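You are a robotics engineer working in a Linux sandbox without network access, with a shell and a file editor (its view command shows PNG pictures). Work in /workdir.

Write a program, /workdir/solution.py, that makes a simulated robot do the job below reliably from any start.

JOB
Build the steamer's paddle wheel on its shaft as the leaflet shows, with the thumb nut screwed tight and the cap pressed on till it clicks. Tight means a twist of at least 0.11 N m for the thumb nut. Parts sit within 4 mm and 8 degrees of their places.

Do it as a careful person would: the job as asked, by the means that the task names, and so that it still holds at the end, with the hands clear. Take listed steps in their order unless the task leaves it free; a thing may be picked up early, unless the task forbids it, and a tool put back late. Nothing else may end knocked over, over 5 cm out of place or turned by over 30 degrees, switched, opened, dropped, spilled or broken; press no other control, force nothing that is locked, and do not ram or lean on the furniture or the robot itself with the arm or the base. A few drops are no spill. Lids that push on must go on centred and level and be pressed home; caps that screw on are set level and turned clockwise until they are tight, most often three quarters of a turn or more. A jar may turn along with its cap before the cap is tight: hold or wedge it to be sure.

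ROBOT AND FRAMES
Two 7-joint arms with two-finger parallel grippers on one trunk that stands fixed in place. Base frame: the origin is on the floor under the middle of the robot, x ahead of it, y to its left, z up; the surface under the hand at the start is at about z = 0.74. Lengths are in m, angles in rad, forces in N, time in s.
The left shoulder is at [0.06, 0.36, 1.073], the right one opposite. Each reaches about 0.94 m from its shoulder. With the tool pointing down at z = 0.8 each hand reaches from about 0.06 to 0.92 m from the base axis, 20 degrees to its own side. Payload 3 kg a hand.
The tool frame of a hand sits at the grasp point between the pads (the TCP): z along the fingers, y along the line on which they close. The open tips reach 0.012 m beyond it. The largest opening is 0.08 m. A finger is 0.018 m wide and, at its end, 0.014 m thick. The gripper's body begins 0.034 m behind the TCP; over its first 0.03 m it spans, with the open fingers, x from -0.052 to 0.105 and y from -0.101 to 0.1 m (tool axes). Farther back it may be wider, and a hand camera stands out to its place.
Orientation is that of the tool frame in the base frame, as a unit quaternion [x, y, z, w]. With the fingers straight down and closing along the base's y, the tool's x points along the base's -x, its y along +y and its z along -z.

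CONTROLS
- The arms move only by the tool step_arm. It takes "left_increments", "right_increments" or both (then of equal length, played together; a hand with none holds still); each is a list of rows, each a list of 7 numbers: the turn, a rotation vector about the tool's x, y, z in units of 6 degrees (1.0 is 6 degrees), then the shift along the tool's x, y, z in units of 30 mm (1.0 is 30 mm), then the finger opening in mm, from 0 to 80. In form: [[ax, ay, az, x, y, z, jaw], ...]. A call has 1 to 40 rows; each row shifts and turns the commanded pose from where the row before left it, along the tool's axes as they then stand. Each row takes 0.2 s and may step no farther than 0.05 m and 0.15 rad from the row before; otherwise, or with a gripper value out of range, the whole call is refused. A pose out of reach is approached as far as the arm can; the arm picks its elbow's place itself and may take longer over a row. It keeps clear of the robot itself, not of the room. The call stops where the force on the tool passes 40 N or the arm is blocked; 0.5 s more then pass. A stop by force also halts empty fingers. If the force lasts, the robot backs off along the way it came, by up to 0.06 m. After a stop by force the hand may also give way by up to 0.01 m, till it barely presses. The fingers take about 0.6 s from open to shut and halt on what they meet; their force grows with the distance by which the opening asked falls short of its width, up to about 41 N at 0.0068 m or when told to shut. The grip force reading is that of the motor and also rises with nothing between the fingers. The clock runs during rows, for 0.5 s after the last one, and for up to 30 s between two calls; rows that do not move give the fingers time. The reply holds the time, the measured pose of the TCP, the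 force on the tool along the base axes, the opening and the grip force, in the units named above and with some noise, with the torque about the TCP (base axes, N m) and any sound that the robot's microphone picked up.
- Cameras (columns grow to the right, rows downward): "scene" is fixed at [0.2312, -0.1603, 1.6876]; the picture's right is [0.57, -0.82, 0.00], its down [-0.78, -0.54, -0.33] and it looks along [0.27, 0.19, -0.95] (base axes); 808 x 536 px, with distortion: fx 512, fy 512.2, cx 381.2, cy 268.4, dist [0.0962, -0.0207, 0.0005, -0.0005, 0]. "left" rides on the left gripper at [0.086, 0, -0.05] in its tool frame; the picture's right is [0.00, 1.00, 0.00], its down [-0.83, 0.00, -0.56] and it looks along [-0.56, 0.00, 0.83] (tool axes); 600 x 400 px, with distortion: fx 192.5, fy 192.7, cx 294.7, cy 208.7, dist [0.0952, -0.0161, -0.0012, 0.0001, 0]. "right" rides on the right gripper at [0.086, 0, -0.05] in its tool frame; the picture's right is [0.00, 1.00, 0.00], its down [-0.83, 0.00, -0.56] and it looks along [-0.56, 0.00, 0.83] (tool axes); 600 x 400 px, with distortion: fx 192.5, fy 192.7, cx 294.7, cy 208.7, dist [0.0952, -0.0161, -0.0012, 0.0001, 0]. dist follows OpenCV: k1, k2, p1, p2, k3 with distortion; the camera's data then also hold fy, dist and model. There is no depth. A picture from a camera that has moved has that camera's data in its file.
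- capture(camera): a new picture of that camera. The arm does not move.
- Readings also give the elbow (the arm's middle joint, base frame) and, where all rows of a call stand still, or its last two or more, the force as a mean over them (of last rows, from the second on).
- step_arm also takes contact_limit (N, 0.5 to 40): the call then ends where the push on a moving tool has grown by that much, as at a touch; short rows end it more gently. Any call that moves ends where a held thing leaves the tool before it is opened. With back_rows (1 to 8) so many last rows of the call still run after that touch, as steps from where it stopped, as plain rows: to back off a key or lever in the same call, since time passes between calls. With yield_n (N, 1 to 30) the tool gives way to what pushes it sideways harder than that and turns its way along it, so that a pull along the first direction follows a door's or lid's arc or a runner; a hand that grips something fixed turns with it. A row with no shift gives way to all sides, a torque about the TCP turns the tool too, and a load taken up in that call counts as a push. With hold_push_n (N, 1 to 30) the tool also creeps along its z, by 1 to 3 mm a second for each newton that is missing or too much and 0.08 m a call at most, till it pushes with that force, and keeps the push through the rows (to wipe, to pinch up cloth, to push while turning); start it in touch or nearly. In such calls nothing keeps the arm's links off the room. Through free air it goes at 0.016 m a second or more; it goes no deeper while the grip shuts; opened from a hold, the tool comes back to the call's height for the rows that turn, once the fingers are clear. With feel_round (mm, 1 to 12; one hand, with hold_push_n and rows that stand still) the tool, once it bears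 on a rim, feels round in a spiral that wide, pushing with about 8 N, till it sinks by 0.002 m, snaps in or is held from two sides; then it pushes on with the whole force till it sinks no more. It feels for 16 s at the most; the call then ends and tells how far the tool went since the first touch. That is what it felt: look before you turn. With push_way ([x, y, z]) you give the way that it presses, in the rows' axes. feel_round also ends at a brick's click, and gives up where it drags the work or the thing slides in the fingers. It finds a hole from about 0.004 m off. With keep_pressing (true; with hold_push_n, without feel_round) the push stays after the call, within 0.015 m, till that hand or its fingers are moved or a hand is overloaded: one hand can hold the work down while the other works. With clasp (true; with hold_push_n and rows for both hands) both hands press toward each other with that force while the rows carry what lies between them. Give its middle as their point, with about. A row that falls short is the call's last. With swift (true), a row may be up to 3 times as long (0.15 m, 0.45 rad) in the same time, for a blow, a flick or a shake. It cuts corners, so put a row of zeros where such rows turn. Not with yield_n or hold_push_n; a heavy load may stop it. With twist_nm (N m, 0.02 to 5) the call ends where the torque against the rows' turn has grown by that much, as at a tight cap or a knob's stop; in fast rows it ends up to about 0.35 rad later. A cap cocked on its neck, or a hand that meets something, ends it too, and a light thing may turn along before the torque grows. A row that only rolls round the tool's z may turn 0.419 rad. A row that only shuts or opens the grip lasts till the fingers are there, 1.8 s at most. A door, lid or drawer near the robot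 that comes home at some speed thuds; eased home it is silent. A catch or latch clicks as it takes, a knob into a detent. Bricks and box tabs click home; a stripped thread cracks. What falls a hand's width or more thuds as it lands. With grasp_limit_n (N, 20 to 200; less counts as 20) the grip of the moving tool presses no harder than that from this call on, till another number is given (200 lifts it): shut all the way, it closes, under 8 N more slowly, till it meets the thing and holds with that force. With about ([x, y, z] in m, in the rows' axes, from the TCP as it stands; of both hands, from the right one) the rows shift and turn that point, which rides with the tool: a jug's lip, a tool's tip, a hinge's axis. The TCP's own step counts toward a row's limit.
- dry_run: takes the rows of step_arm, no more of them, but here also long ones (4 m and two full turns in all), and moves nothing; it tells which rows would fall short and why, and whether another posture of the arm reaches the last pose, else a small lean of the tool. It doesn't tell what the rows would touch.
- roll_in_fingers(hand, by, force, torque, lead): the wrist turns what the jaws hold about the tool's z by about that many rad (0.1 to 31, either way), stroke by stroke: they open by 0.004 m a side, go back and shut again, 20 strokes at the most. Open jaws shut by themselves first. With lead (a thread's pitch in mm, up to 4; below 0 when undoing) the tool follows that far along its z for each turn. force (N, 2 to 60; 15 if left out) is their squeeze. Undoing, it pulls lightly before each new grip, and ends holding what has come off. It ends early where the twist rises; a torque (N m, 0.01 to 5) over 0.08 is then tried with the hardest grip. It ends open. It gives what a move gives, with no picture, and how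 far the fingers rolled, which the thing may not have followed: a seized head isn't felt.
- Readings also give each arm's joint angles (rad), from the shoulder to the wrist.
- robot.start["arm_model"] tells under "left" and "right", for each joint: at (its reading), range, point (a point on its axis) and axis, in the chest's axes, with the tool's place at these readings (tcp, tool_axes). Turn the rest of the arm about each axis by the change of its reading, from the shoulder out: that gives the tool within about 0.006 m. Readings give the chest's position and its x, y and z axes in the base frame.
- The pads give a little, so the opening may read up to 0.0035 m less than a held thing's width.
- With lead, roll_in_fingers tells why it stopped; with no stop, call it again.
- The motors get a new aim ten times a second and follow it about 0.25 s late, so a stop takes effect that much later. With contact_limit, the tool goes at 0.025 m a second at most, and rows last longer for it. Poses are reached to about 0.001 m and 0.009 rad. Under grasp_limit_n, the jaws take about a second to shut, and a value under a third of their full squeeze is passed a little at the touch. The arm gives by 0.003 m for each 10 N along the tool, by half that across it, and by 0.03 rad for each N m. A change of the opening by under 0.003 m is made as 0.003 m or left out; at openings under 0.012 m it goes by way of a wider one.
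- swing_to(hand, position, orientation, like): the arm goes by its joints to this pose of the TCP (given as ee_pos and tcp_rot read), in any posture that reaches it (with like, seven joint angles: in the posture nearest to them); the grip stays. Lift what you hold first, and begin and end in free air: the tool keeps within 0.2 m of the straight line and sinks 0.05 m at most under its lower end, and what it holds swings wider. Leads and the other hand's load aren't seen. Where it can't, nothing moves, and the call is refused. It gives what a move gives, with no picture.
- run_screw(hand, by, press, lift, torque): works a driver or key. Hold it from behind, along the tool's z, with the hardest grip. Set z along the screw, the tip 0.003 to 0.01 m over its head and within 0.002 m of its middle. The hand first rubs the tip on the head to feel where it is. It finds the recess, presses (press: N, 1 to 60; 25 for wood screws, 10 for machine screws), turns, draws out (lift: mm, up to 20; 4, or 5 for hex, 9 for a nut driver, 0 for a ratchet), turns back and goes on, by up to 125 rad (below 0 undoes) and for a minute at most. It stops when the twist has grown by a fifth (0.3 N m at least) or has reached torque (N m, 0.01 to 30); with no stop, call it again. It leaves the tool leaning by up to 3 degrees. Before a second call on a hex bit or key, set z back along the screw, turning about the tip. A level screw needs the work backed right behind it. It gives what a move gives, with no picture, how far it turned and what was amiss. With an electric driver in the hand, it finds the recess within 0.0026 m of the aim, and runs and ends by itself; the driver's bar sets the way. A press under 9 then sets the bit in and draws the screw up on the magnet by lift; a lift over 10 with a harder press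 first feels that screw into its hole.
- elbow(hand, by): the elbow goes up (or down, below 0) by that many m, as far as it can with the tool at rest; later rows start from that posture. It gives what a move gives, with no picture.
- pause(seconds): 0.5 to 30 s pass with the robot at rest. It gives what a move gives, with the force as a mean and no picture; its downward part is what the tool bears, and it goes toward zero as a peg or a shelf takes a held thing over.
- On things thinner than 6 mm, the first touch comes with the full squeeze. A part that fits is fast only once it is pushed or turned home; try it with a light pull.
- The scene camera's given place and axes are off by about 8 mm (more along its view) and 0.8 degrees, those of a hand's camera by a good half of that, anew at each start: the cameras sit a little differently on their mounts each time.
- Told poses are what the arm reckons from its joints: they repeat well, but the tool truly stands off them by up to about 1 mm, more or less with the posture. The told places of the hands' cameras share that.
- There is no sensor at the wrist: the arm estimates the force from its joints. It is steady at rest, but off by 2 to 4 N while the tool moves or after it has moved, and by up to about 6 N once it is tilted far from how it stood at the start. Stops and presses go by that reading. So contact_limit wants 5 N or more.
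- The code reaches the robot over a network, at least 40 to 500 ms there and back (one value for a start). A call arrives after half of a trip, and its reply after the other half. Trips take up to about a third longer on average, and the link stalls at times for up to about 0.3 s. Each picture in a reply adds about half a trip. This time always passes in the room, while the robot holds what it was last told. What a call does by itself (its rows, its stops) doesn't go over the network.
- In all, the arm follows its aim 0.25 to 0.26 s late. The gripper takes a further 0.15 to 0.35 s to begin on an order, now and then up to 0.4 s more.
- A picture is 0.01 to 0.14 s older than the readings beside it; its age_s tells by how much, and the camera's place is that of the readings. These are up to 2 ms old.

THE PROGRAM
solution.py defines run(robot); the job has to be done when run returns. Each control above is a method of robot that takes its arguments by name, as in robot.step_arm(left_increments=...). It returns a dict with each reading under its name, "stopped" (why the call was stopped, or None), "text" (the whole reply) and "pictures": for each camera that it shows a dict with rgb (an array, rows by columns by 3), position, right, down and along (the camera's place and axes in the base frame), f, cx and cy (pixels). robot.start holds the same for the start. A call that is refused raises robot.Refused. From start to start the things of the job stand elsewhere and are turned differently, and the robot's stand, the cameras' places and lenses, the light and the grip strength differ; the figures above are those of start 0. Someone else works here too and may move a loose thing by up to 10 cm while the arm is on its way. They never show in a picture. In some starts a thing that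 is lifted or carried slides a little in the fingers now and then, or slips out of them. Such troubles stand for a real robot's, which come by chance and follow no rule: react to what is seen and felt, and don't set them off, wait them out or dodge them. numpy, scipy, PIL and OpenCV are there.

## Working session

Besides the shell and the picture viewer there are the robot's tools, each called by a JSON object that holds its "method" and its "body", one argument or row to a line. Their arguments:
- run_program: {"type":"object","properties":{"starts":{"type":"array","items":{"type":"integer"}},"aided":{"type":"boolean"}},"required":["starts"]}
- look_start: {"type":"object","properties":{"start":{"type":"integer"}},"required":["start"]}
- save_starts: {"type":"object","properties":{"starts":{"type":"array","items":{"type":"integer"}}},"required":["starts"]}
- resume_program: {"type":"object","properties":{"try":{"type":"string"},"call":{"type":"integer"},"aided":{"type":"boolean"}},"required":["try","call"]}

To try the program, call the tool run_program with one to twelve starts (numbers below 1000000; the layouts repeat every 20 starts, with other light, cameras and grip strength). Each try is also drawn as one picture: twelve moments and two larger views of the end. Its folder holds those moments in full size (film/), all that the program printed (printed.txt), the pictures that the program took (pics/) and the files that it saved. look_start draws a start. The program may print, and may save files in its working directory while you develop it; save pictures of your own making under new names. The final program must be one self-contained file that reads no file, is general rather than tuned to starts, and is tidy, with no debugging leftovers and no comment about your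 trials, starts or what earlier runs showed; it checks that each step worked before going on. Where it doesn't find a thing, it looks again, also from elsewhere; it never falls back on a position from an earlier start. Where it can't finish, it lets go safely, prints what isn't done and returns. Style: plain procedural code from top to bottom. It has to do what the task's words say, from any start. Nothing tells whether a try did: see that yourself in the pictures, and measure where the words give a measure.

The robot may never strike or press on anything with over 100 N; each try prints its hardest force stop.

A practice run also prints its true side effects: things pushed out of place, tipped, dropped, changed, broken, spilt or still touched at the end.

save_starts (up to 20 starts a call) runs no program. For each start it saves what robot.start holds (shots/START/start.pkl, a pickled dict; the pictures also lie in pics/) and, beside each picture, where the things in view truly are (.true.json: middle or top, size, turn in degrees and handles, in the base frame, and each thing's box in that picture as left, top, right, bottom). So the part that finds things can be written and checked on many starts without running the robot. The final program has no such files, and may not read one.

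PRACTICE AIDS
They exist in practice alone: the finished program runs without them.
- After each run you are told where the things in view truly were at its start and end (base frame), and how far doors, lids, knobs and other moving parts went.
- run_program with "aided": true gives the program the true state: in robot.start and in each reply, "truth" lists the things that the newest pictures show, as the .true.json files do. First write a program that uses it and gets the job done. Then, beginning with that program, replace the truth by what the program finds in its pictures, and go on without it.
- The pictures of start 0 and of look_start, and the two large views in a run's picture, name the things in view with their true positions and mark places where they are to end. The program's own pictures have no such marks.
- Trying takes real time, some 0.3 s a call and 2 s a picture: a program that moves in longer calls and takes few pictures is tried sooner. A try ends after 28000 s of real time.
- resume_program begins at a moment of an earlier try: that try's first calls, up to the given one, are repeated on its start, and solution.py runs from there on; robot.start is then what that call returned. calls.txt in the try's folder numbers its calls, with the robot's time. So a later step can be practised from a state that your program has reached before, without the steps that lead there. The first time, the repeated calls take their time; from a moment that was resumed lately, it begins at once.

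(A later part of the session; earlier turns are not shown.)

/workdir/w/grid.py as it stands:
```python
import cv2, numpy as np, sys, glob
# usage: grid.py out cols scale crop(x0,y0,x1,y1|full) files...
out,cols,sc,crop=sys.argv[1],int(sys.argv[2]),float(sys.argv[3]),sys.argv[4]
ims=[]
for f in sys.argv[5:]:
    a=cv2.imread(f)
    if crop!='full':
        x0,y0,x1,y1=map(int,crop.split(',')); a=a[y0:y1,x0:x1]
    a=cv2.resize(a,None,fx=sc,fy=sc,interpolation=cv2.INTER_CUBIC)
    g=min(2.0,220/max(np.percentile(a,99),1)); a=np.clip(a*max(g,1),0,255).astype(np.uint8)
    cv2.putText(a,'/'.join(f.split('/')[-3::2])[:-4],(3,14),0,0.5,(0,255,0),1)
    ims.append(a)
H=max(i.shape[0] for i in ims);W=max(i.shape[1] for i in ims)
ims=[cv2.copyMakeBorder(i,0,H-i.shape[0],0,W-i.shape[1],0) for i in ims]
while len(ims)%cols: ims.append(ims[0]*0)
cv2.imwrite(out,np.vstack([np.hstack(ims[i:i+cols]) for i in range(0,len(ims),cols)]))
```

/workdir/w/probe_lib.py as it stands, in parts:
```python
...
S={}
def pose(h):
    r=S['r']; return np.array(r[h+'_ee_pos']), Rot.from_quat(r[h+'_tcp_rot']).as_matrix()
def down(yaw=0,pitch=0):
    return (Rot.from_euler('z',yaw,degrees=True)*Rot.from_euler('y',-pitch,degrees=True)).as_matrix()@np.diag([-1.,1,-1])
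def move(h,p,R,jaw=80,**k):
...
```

View /workdir/w/a.png

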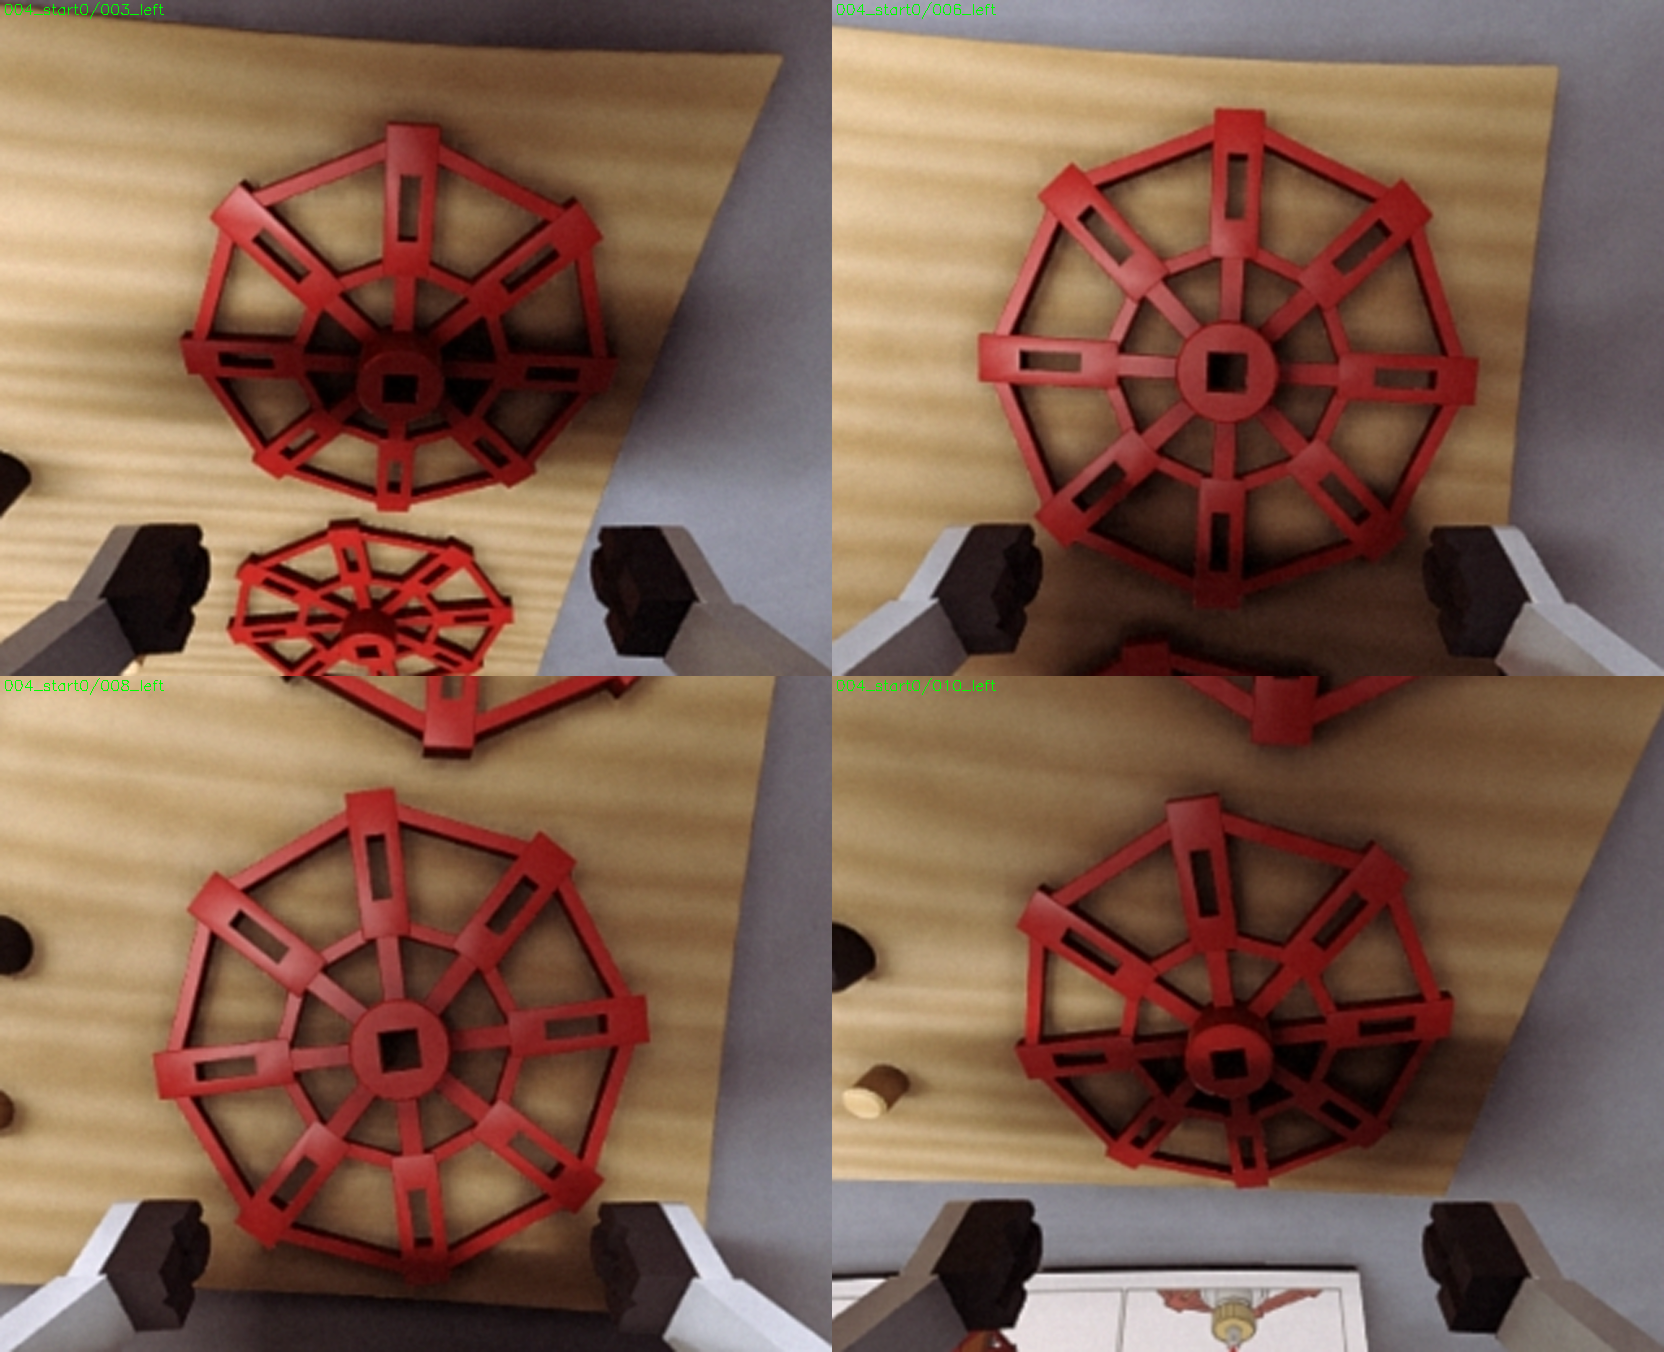

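View /workdir/w/b.png

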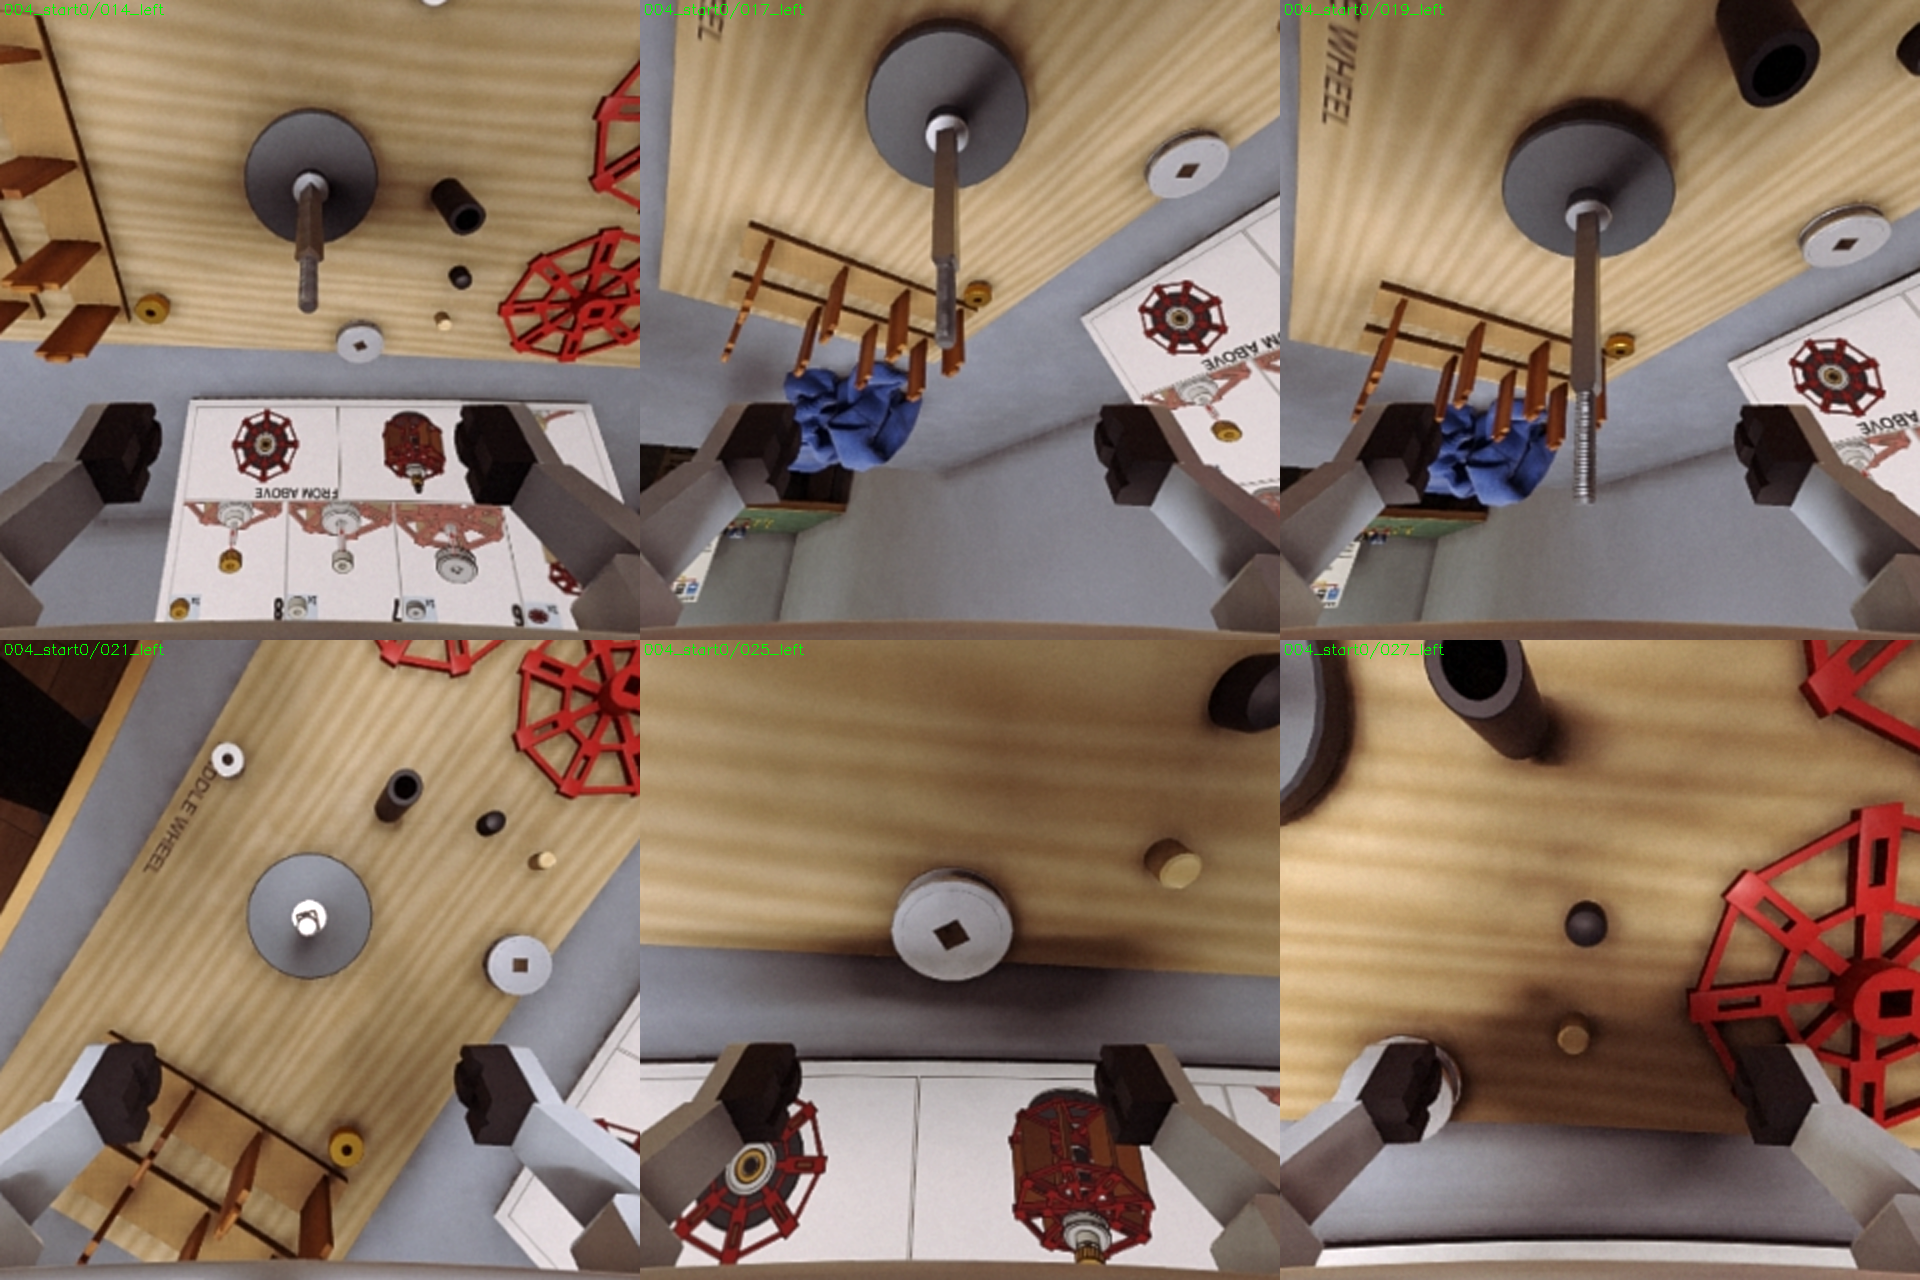

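View /workdir/w/c.png

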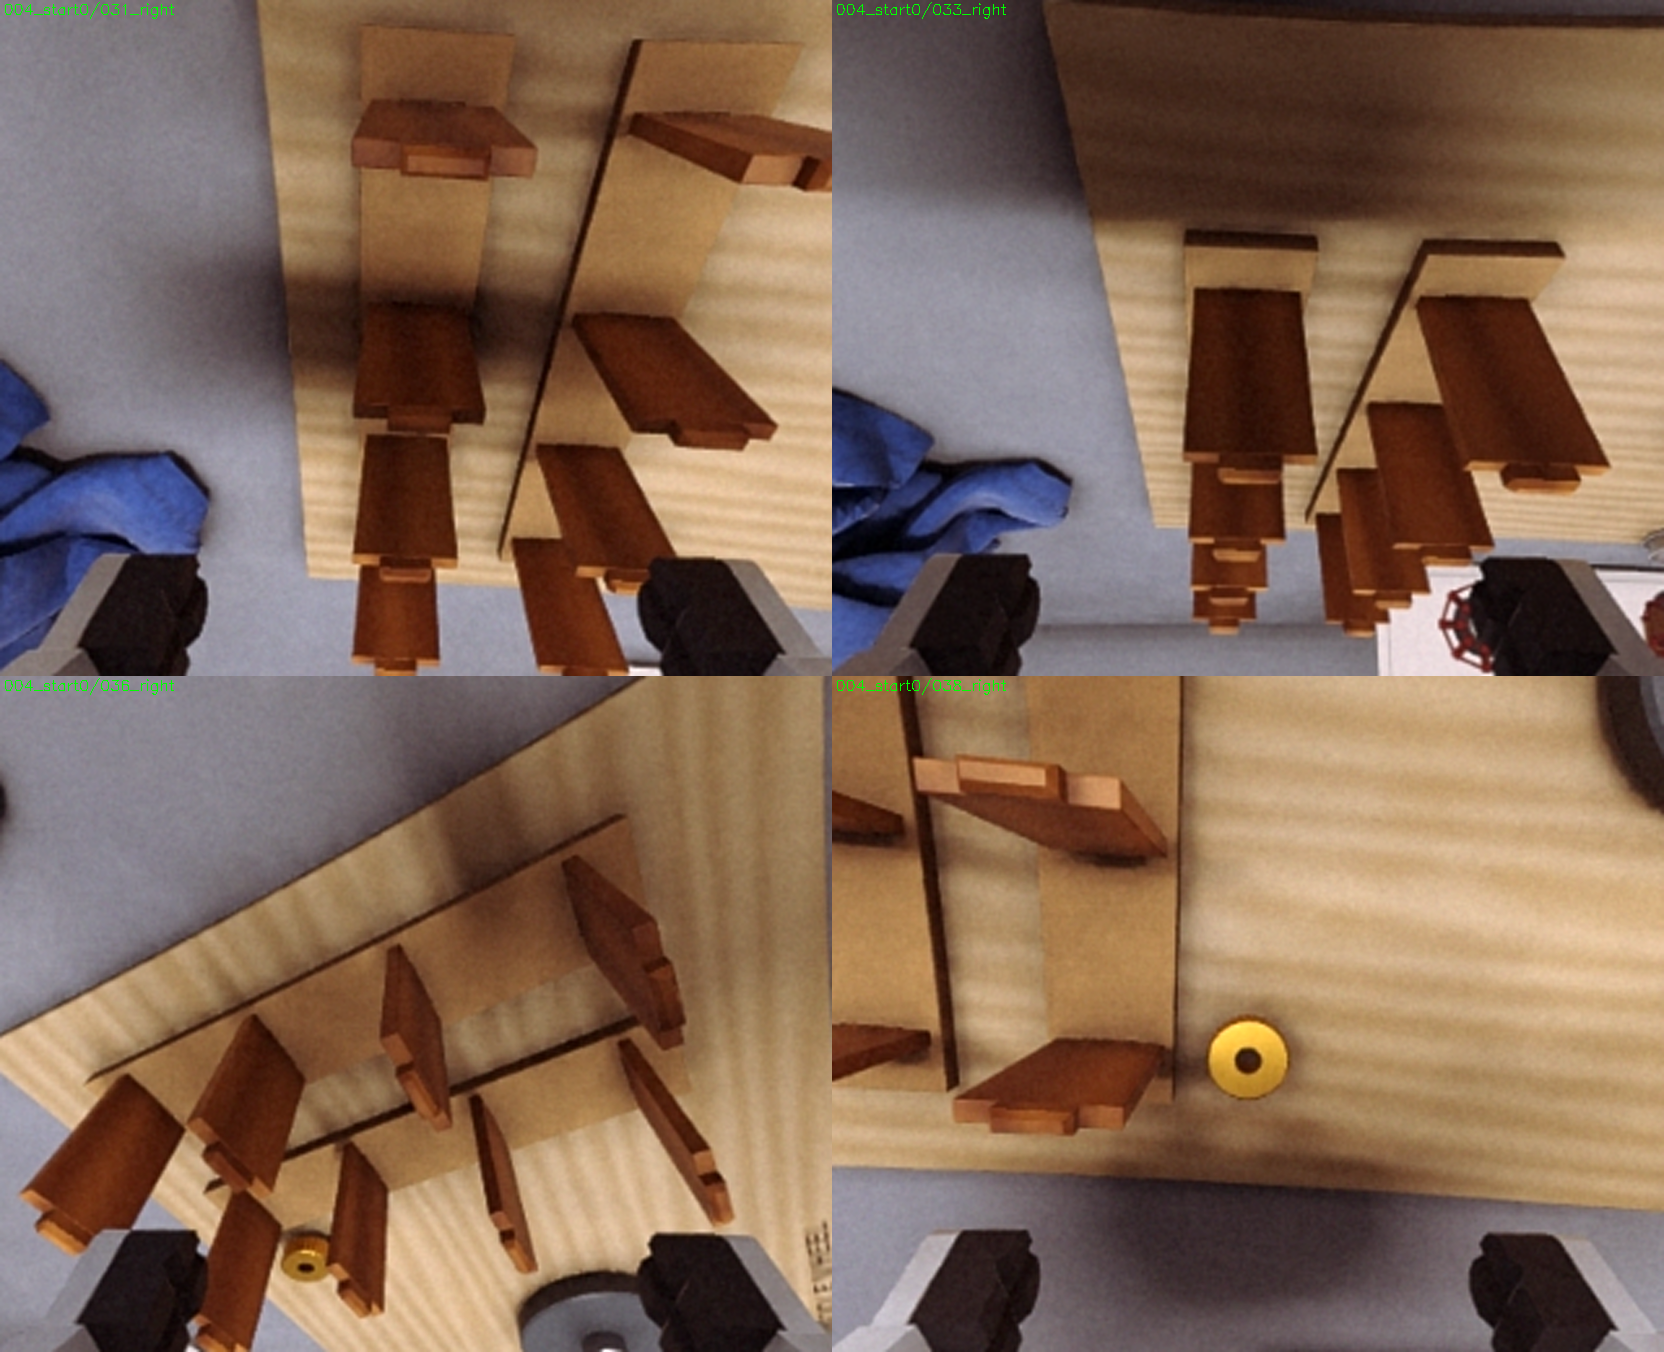

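```bash
cd /workdir; cat w/probe_lib.py > solution.py; cat >> solution.py <<'E'
def run(robot):
    S['robot']=robot; S['r']=robot.start
    h='left'
    move(h,[0.55,0.15,0.98],down())
    P0=np.array([0.55,0.15,0.98])
    def st(rows,tag,**k):
        t=time.time()
        r=S['r']=robot.step_arm(left_increments=rows,**k)
        p,R=pose(h)
        print(tag,np.round((p-P0)*1000,1),np.round(Rot.from_matrix(R@down().T).as_rotvec(degrees=True),2),r['left_contact_force'],r['time_s'],round(time.time()-t,1))
    Z=[0]*6+[80]
    for i in range(3): st([Z],'zero')
    for i in range(6): st([[0,0,0,-0.2/30,0,0,80]],'+0.2x')
    for i in range(4): st([[0,0,0,0.3/30,0,0,80]],'-0.3x')
    for i in range(5): st([[0,0,0,0,0.2/30,0,80]],'+0.2y')
    for i in range(2): st([[0,0,0,0,-0.5/30,0,80]],'-0.5y')
    for i in range(4): st([[0,0,0,0,0,2/30,80]],'-2z')
    for i in range(2): st([[0,0,0,0,0,-4/30,80]],'+4z')
    for i in range(3): st([[0,0,0.2/6,0,0,0,80]],'rz0.2')
    st([[0,0,-0.6/6,0,0,0,80]],'rz-.6')
    for i in range(2):
        st([[0,0,0,0,1,0,80]]*2,'+60y'); st([Z],'zero')
        st([[0,0,0,0,-1,0,80]]*2,'-60y'); st([Z],'zero')
    st([[0,0,0,0,0,10/30,80]],'-10z cl',contact_limit=5)
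    st([[0,0,0,0,0,-10/30,80]],'+10z')
    print(S['r'].keys())
    print(robot.dry_run(left_increments=[[0,0,30,0,0,0,80],[0,0,20,0,0,0,80]]))
E
```

```text
(no output)
```

{"method": "run_program", "body": {
  "starts": [0]
}}

```text
start 0: the program ran to its end; ended at 36 s after 42 calls; force stops 0; side effects: none; picture: runs/005_start0/film.png
truly, at the start (base frame, m): wheel shaft stand middle [0.503, 0.006, 0.827], turned -46.0 degrees; wheel rim middle [0.465, 0.251, 0.758], turned -93.0 degrees; wheel rim middle [0.608, 0.236, 0.758], turned -83.0 degrees; spacer sleeve middle [0.514, 0.104, 0.773], turned 153.0 degrees; paddle board middle [0.432, -0.166, 0.787], turned -93.0 degrees; paddle board middle [0.492, -0.169, 0.787], turned -93.0 degrees; paddle board middle [0.552, -0.172, 0.787], turned -93.0 degrees; paddle board middle [0.612, -0.175, 0.787], turned -93.0 degrees; paddle board middle [0.429, -0.238, 0.787], turned -93.0 degrees; paddle board middle [0.489, -0.241, 0.787], turned -93.0 degrees; paddle board middle [0.549, -0.244, 0.787], turned -93.0 degrees; paddle board middle [0.609, -0.247, 0.787], turned -93.0 degrees; belt pulley middle [0.652, 0.051, 0.755], turned 119.0 degrees; thrust collar middle [0.398, 0.072, 0.754], turned -35.0 degrees; thumb nut middle [0.614, -0.131, 0.756], turned -5.0 degrees; shaft cap middle [0.582, 0.128, 0.757], turned -81.0 degrees
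truly, at the end (base frame, m): wheel shaft stand middle [0.503, 0.006, 0.827], turned -46.0 degrees; wheel rim middle [0.465, 0.251, 0.758], turned -93.0 degrees; wheel rim middle [0.608, 0.236, 0.758], turned -83.0 degrees; spacer sleeve middle [0.514, 0.104, 0.773], turned 153.0 degrees; paddle board middle [0.432, -0.166, 0.787], turned -93.0 degrees; paddle board middle [0.492, -0.169, 0.787], turned -93.0 degrees; paddle board middle [0.552, -0.172, 0.787], turned -93.0 degrees; paddle board middle [0.612, -0.175, 0.787], turned -93.0 degrees; paddle board middle [0.429, -0.238, 0.787], turned -93.0 degrees; paddle board middle [0.489, -0.241, 0.787], turned -93.0 degrees; paddle board middle [0.549, -0.244, 0.787], turned -93.0 degrees; paddle board middle [0.609, -0.247, 0.787], turned -93.0 degrees; belt pulley middle [0.652, 0.051, 0.755], turned 119.0 degrees; thrust collar middle [0.398, 0.072, 0.754], turned -35.0 degrees; thumb nut middle [0.614, -0.131, 0.756], turned -5.0 degrees; shaft cap middle [0.582, 0.128, 0.757], turned -81.0 degrees
.8] 12.5 0.9
+0.2y [0.2 0.1 0. ] [0. 0. 0.] [-0.4, -0.8, -0.8] 13.3 0.7
+0.2y [0.2 0.1 0. ] [0. 0. 0.] [-0.4, -0.9, -0.8] 14.1 0.9
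+0.2y [-0.3  1.2  0.1] [0. 0. 0.] [0.7, -0.2, 0.0] 14.9 0.8
+0.2y [-0.3  1.2  0.1] [0. 0. 0.] [0.6, -0.2, 0.0] 15.8 0.7
+0.2y [-0.3  1.2  0.1] [0. 0. 0.] [0.7, -0.2, 0.0] 16.6 0.7
-0.5y [-0.3  1.2  0.1] [0. 0. 0.] [0.8, -0.2, 0.1] 17.4 1.5
-0.5y [-0.6 -0.3  0. ] [0. 0. 0.] [-0.7, -0.4, 0.3] 18.2 0.8
-2z [-0.6  0.3 -2. ] [0. 0. 0.] [0.7, 0.4, 0.0] 19.0 0.8
-2z [-0.5  0.2 -3.8] [0. 0. 0.] [0.7, -1.2, 1.2] 19.9 0.7
-2z [-0.4  0.3 -5.9] [0. 0. 0.] [0.0, -0.7, 0.7] 20.7 0.8
-2z [-0.6  0.3 -8.1] [0. 0. 0.] [-0.7, 0.0, -0.1] 21.5 0.8
+4z [-0.7  0.4 -3.7] [0.   0.11 0.  ] [0.0, 0.4, -0.3] 22.3 0.9
+4z [ 0.2 -0.3  0.3] [0. 0. 0.] [-0.9, 0.2, 0.5] 23.2 2.0
rz0.2 [ 0.2 -0.3  0.2] [0. 0. 0.] [-1.0, 0.2, 0.5] 24.0 0.9
rz0.2 [ 0.2 -0.3  0.2] [ 0.    0.   -0.46] [-0.8, 0.6, 0.7] 24.8 0.8
rz0.2 [ 0.2 -0.3  0.2] [ 0.    0.   -0.46] [-0.7, 0.8, 0.8] 25.6 0.9
rz-.6 [ 0.2 -0.3  0.2] [0. 0. 0.] [-0.6, 0.5, 0.6] 26.4 1.0
+60y [-0.4 59.9 -0.1] [-0.11  0.    0.  ] [0.6, -1.1, 0.9] 27.5 0.9
zero [-0.6 59.9  0. ] [0. 0. 0.] [0.3, -0.8, 1.1] 28.3 1.5
-60y [0.1 0.1 0.4] [0.11 0.11 0.11] [-0.4, -0.1, -0.3] 29.3 0.9
zero [0.1 0.  0.3] [0. 0. 0.] [-0.6, -1.0, -0.2] 30.1 0.6
+60y [ 0.2 60.   0.2] [-0.11  0.    0.  ] [0.7, -2.0, 1.7] 31.1 0.8
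zero [ 0.  59.6  0.1] [0. 0. 0.] [-0.2, -1.5, 0.9] 32.0 0.6
-60y [-0.4  0.1  0.1] [0.11 0.11 0.11] [0.0, -0.2, 0.2] 33.0 0.7
zero [-0.4 -0.1  0.2] [0. 0. 0.] [0.6, 0.2, 0.3] 33.8 1.8
-10z cl [-0.1 -0.3 -9.5] [0. 0. 0.] [-0.8, -0.1, 0.5] 34.8 1.4
+10z [-0.5  0.   0.4] [0.   0.11 0.  ] [-0.3, -0.2, 0.9] 35.7 1.2
dict_keys(['stopped', 'text', 'time_s', 'left_ee_pos', 'left_tcp_rot', 'left_contact_force', 'left_ft_torque', 'left_finger_gap', 'left_gripper_force', 'left_joint angles', 'left_elbow', 'right_ee_pos', 'right_tcp_rot', 'right_contact_force', 'right_ft_torque', 'right_finger_gap', 'right_gripper_force', 'right_joint angles', 'right_elbow', "left joints allow a turn about the tool's z of", 'chest position', 'chest axes', 'pictures'])
{'stopped': None, 'text': 'left hand would fall short: row 2 (row 2: joint 2, 7 at its end (1 is at the shoulder); short by 0.002 m and 0.349 rad; another posture of the arm reaches the last pose)', 'left hand would fall short': 'row 2 (row 2: joint 2, 7 at its end (1 is at the shoulder); short by 0.002 m and 0.349 rad; another posture of the arm reaches the last pose)', 'pictures': {}}
```

```bash
cd /workdir; cat $(ls -d runs/* | tail -1)/printed.txt | head -20
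```

```text
move 4 err [-0.4  0.   0.3] [0. 0. 0.] None [] 2.53
zero [-0.4  0.1  0.2] [0. 0. 0.] [0.1, -0.6, 0.1] 2.6 1.1
zero [-0.3  0.1  0.3] [0. 0. 0.] [0.1, -0.7, 0.0] 3.4 1.2
zero [-0.4  0.1  0.2] [0. 0. 0.] [0.1, -0.7, -0.1] 4.2 1.1
+0.2x [-0.4  0.1  0.2] [0. 0. 0.] [0.1, -0.7, 0.0] 5.1 1.1
+0.2x [-0.4  0.1  0.2] [0. 0. 0.] [0.1, -0.6, 0.0] 5.9 2.0
+0.2x [-0.4  0.1  0.3] [0. 0. 0.] [0.1, -0.7, -0.1] 6.7 1.1
+0.2x [-0.4  0.1  0.2] [0. 0. 0.] [0.1, -0.5, 0.1] 7.5 0.7
+0.2x [ 1.1 -0.3  0.3] [0.   0.11 0.  ] [0.2, -0.4, -0.6] 8.4 0.7
+0.2x [ 1.  -0.4  0.4] [0. 0. 0.] [0.2, -0.4, -0.4] 9.2 0.6
-0.3x [ 1.  -0.4  0.3] [0. 0. 0.] [0.1, -0.4, -0.6] 10.0 0.7
-0.3x [ 0.1 -0.1  0.1] [0. 0. 0.] [-0.3, -1.1, -0.2] 10.8 0.7
-0.3x [0.2 0.1 0. ] [0. 0. 0.] [-0.4, -0.9, -0.7] 11.6 1.7
-0.3x [0.2 0.1 0. ] [0. 0. 0.] [-0.4, -0.9, -0.8] 12.5 0.9
+0.2y [0.2 0.1 0. ] [0. 0. 0.] [-0.4, -0.8, -0.8] 13.3 0.7
+0.2y [0.2 0.1 0. ] [0. 0. 0.] [-0.4, -0.9, -0.8] 14.1 0.9
+0.2y [-0.3  1.2  0.1] [0. 0. 0.] [0.7, -0.2, 0.0] 14.9 0.8
+0.2y [-0.3  1.2  0.1] [0. 0. 0.] [0.6, -0.2, 0.0] 15.8 0.7
+0.2y [-0.3  1.2  0.1] [0. 0. 0.] [0.7, -0.2, 0.0] 16.6 0.7
-0.5y [-0.3  1.2  0.1] [0. 0. 0.] [0.8, -0.2, 0.1] 17.4 1.5
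```

```bash
cd /workdir; cat w/probe_lib.py > solution.py; cat >> solution.py <<'E'
def run(robot):
    S['robot']=robot; S['r']=robot.start
    h='left'
    R=down(-90)
    move('right',[0.36,-0.10,0.92],down(45,35))
    for d in (0.032,0.038,0.044,0.05,0.056,0.062):
        move(h,[0.503,0.006+d,0.93 if d<0.035 else 0.885],R,jaw=10)
        move(h,[0.503,0.006+d,0.783],R,jaw=10,contact_limit=6)
        print('D',d,S['r']['left_ee_pos'],S['r']['left_contact_force'])
        robot.capture(camera='right')
        p,_=pose(h)
        move(h,[p[0],p[1],0.885],R,jaw=10)
    # push the base sideways
    move(h,[0.503,0.075,0.885],R,jaw=10)
    move(h,[0.503,0.075,0.766],R,jaw=10,contact_limit=6)
    for y in (0.062,0.058,0.054,0.05):
        move(h,[0.503,y,0.766],R,jaw=10,contact_limit=15)
        print('Y',y,S['r']['left_ee_pos'],S['r']['left_contact_force'])
    move(h,[0.503,0.075,0.766],R,jaw=10)
    move(h,[0.503,0.075,0.95],R,jaw=10)
E
```

```text
(no output)
```

{"method": "run_program", "body": {
  "starts": [0],
  "aided": true
}}

```text
start 0: the program ran to its end; ended at 56 s after 33 calls; force stops 0; side effects: none; picture: runs/006_start0/film.png
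truly, at the start (base frame, m): wheel shaft stand middle [0.503, 0.006, 0.827], turned -46.0 degrees; wheel rim middle [0.465, 0.251, 0.758], turned -93.0 degrees; wheel rim middle [0.608, 0.236, 0.758], turned -83.0 degrees; spacer sleeve middle [0.514, 0.104, 0.773], turned 153.0 degrees; paddle board middle [0.432, -0.166, 0.787], turned -93.0 degrees; paddle board middle [0.492, -0.169, 0.787], turned -93.0 degrees; paddle board middle [0.552, -0.172, 0.787], turned -93.0 degrees; paddle board middle [0.612, -0.175, 0.787], turned -93.0 degrees; paddle board middle [0.429, -0.238, 0.787], turned -93.0 degrees; paddle board middle [0.489, -0.241, 0.787], turned -93.0 degrees; paddle board middle [0.549, -0.244, 0.787], turned -93.0 degrees; paddle board middle [0.609, -0.247, 0.787], turned -93.0 degrees; belt pulley middle [0.652, 0.051, 0.755], turned 119.0 degrees; thrust collar middle [0.398, 0.072, 0.754], turned -35.0 degrees; thumb nut middle [0.614, -0.131, 0.756], turned -5.0 degrees; shaft cap middle [0.582, 0.128, 0.757], turned -81.0 degrees
truly, at the end (base frame, m): wheel shaft stand middle [0.503, -0.008, 0.827], turned -45.0 degrees; wheel rim middle [0.465, 0.251, 0.758], turned -93.0 degrees; wheel rim middle [0.608, 0.236, 0.758], turned -83.0 degrees; spacer sleeve middle [0.514, 0.104, 0.773], turned 153.0 degrees; paddle board middle [0.432, -0.166, 0.787], turned -93.0 degrees; paddle board middle [0.492, -0.169, 0.787], turned -93.0 degrees; paddle board middle [0.552, -0.172, 0.787], turned -93.0 degrees; paddle board middle [0.612, -0.175, 0.787], turned -93.0 degrees; paddle board middle [0.429, -0.238, 0.787], turned -93.0 degrees; paddle board middle [0.489, -0.241, 0.787], turned -93.0 degrees; paddle board middle [0.549, -0.244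, 0.787], turned -93.0 degrees; paddle board middle [0.609, -0.247, 0.787], turned -93.0 degrees; belt pulley middle [0.652, 0.051, 0.755], turned 119.0 degrees; thrust collar middle [0.398, 0.072, 0.754], turned -35.0 degrees; thumb nut middle [0.614, -0.131, 0.756], turned -5.0 degrees; shaft cap middle [0.582, 0.128, 0.757], turned -81.0 degrees
[ 0.  -0.5 -0.5] [-0.    0.16 -0.  ] None [] 3.01
move 1 err [0.2 0.3 0.7] [-0.    0.16 -0.  ] None [] 2.39
move 3 err [ 0.5  0.3 78.2] [-0.16 -0.   -0.  ] stopped in row 1 (left hand): the force on the tool changed by as much as was asked; the commanded pose now lies on the row's line, as far along as the tool got [] 4.26
D 0.038 [0.5035, 0.0443, 0.8612] [0.2, -0.1, 0.9]
move 1 err [-0.2 -0.1 -0.5] [ 0.24 -0.41 -0.  ] None [] 2.58
move 1 err [0.1 0.2 0.2] [-0.08  0.08 -0.  ] None [] 1.38
move 3 err [ 0.1  0.  78. ] [-0.16 -0.   -0.16] stopped in row 1 (left hand): the force on the tool changed by as much as was asked; the commanded pose now lies on the row's line, as far along as the tool got [] 4.83
D 0.044 [0.5031, 0.05, 0.861] [-0.3, -0.5, 1.5]
move 1 err [-0.6  0.   0. ] [-0.    0.16 -0.  ] None [] 2.92
move 1 err [ 0.6  0.1 -0.1] [-0.    0.16 -0.  ] None [] 1.53
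move 3 err [ 0.4 -0.4 78.1] [-0.16 -0.   -0.16] stopped in row 1 (left hand): the force on the tool changed by as much as was asked; the commanded pose now lies on the row's line, as far along as the tool got [] 4.08
D 0.05 [0.5034, 0.0556, 0.8611] [-0.4, -0.4, 1.8]
move 1 err [-0.6  0.3  0. ] [ 0.24 -0.41  0.49] None [] 2.97
move 1 err [ 0.5 -0.2  0.1] [-0.08  0.08 -0.16] None [] 1.45
move 3 err [-0.2  0.2 41.6] [-0.16 -0.   -0.16] stopped in row 2 (left hand): the force on the tool changed by as much as was asked; the commanded pose now lies on the row's line, as far along as the tool got [] 4.42
D 0.056 [0.5028, 0.0622, 0.8246] [-0.4, 1.0, 1.5]
move 2 err [-0.1 -0.1  0. ] [ 0.16  0.32 -0.16] None [] 2.64
move 1 err [ 0.2 -0.1 -0.4] [ 0.24 -0.08  0.32] None [] 1.26
move 3 err [ 0.3  0.  -0.1] [ 0.24 -0.08 -0.16] None [] 5.21
D 0.062 [0.5033, 0.068, 0.7829] [-0.2, -1.0, 1.2]
move 3 err [-0.3  0.2 -0.2] [-0.24  0.08  0.16] None [] 1.9
move 1 err [ 0.7 -0.1  0. ] [-0.24  0.08  0.16] None [] 1.13
move 3 err [-0.1  0.7  0.4] [ 0.   -0.16 -0.16] None [] 5.98
move 1 err [0.1 0.9 0.3] [-0.24 -0.08 -0.16] None [] 4.79
Y 0.062 [0.5031, 0.0629, 0.7663] [-0.8, 4.8, 3.0]
move 1 err [0.5 0.2 0.3] [-0.32 -0.   -0.  ] None [] 4.33
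Y 0.058 [0.5035, 0.0582, 0.7663] [1.0, 4.2, 2.6]
move 1 err [-0.3  0.   0.4] [0.08 0.08 0.08] None [] 4.51
Y 0.054 [0.5027, 0.054, 0.7664] [0.5, 4.3, 3.1]
move 1 err [ 0.1 -0.3 -0.5] [0.08 0.08 0.08] None [] 4.13
Y 0.05 [0.5031, 0.0497, 0.7655] [0.1, 2.8, 4.4]
move 1 err [-0.9 -1.2 -0.6] [ 0.65 -0.16 -0.  ] None [] 3.49
move 5 err [ 0.8  0.7 -0.1] [-0.16  0.32 -0.  ] None [] 2.2
```

```bash
cd /workdir; D=$(ls -d runs/* | tail -1); grep -E '^(D|Y)' $D/printed.txt; F=($(ls $D/pics/*.png | tail -n +4)); python3 w/grid.py w/a.png 3 1 full ${F[@]}
```

```text
D 0.032 [0.5028, 0.0381, 0.861] [-0.5, 1.5, 1.6]
D 0.038 [0.5035, 0.0443, 0.8612] [0.2, -0.1, 0.9]
D 0.044 [0.5031, 0.05, 0.861] [-0.3, -0.5, 1.5]
D 0.05 [0.5034, 0.0556, 0.8611] [-0.4, -0.4, 1.8]
D 0.056 [0.5028, 0.0622, 0.8246] [-0.4, 1.0, 1.5]
D 0.062 [0.5033, 0.068, 0.7829] [-0.2, -1.0, 1.2]
Y 0.062 [0.5031, 0.0629, 0.7663] [-0.8, 4.8, 3.0]
Y 0.058 [0.5035, 0.0582, 0.7663] [1.0, 4.2, 2.6]
Y 0.054 [0.5027, 0.054, 0.7664] [0.5, 4.3, 3.1]
Y 0.05 [0.5031, 0.0497, 0.7655] [0.1, 2.8, 4.4]
```

View /workdir/w/a.png

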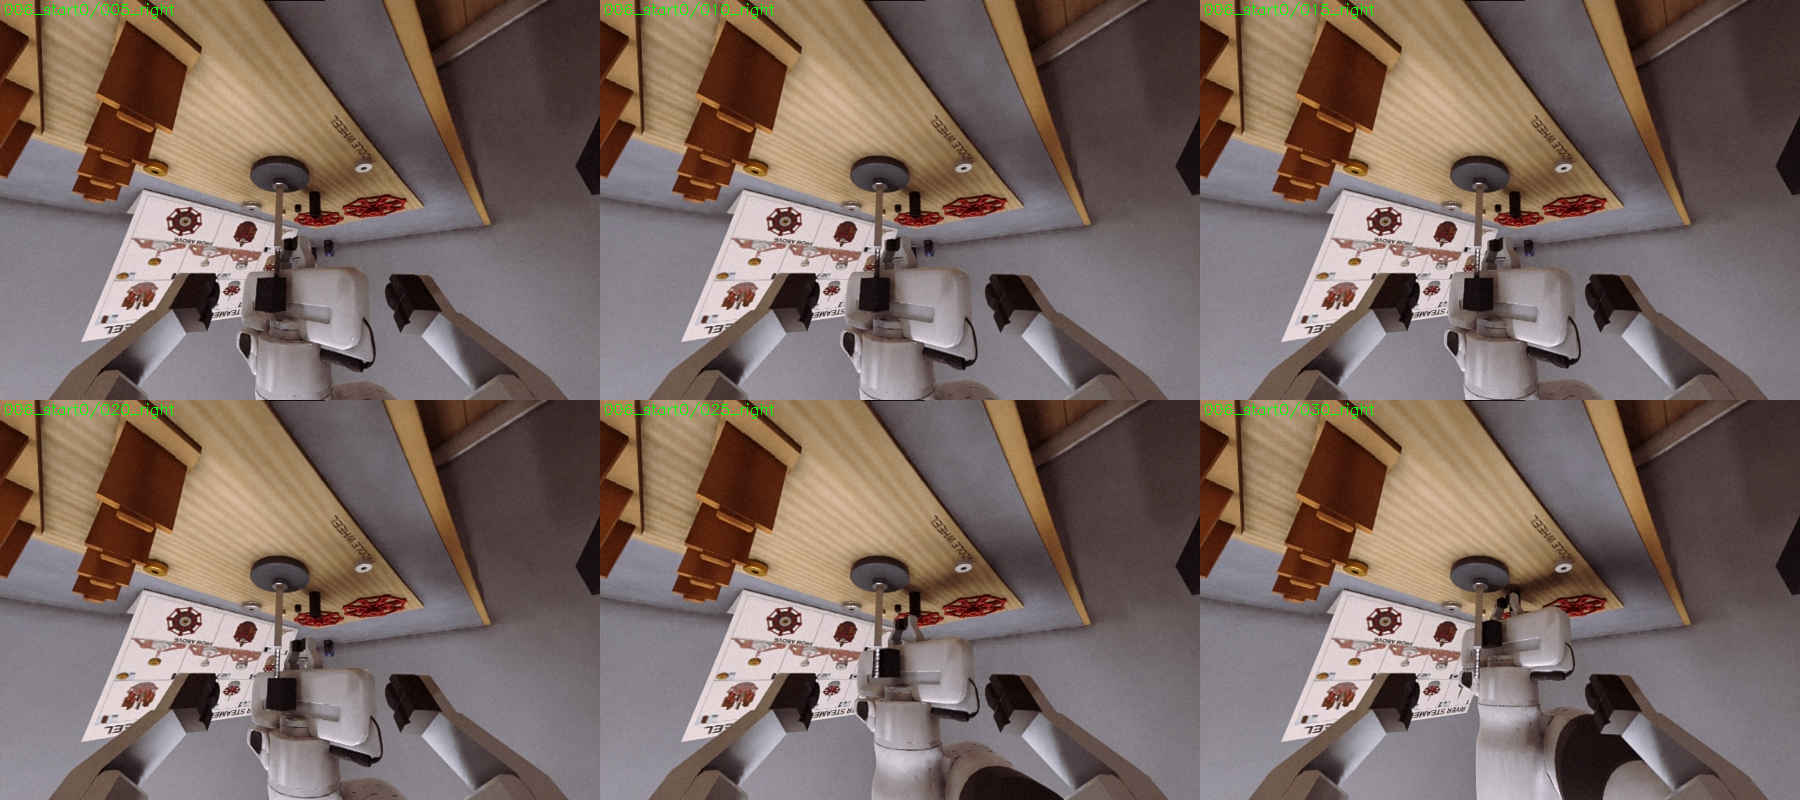

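```bash
cd /workdir; cat > w/io_.py <<'E'
import cv2, json, numpy as np
def load(f):
    d=json.load(open(f[:-4]+'.json'))
    for k in ('position','right','down','along','dist'): d[k]=np.array(d[k],float)
    d['rgb']=cv2.imread(f)[:,:,::-1].copy()
    return d
def proj(d,P):
    R=np.array([d['right'],d['down'],d['along']]); Q=(P-d['position'])@R.T
    K=np.array([[d['f'],0,d['cx']],[0,d['fy'],d['cy']],[0,0,1]])
    return cv2.projectPoints(Q.reshape(-1,3),np.zeros(3),np.zeros(3),K,d['dist'])[0].reshape(P.shape[:-1]+(2,))
def rect(d,c,u,v,half,res):
    g=np.arange(-half,half,res); a,b=np.meshgrid(g,g)
    P=np.array(c)+a[...,None]*np.array(u)+b[...,None]*np.array(v)
    m=proj(d,P).astype(np.float32)
    return cv2.remap(d['rgb'],m[...,0],m[...,1],cv2.INTER_CUBIC)
E
python3 - <<'E'
import sys; sys.path.insert(0,'w')
from io_ import *
d=load('runs/004_start0/pics/006_left.png')
a=np.radians(-3)
im=rect(d,[0.465,0.251,0.755],[np.cos(a),np.sin(a),0],[-np.sin(a),np.cos(a),0],0.075,0.0001)
cv2.imwrite('w/a.png',np.clip(im[:,:,::-1]*1.6,0,255).astype(np.uint8))
E
```

```text
(no output)
```

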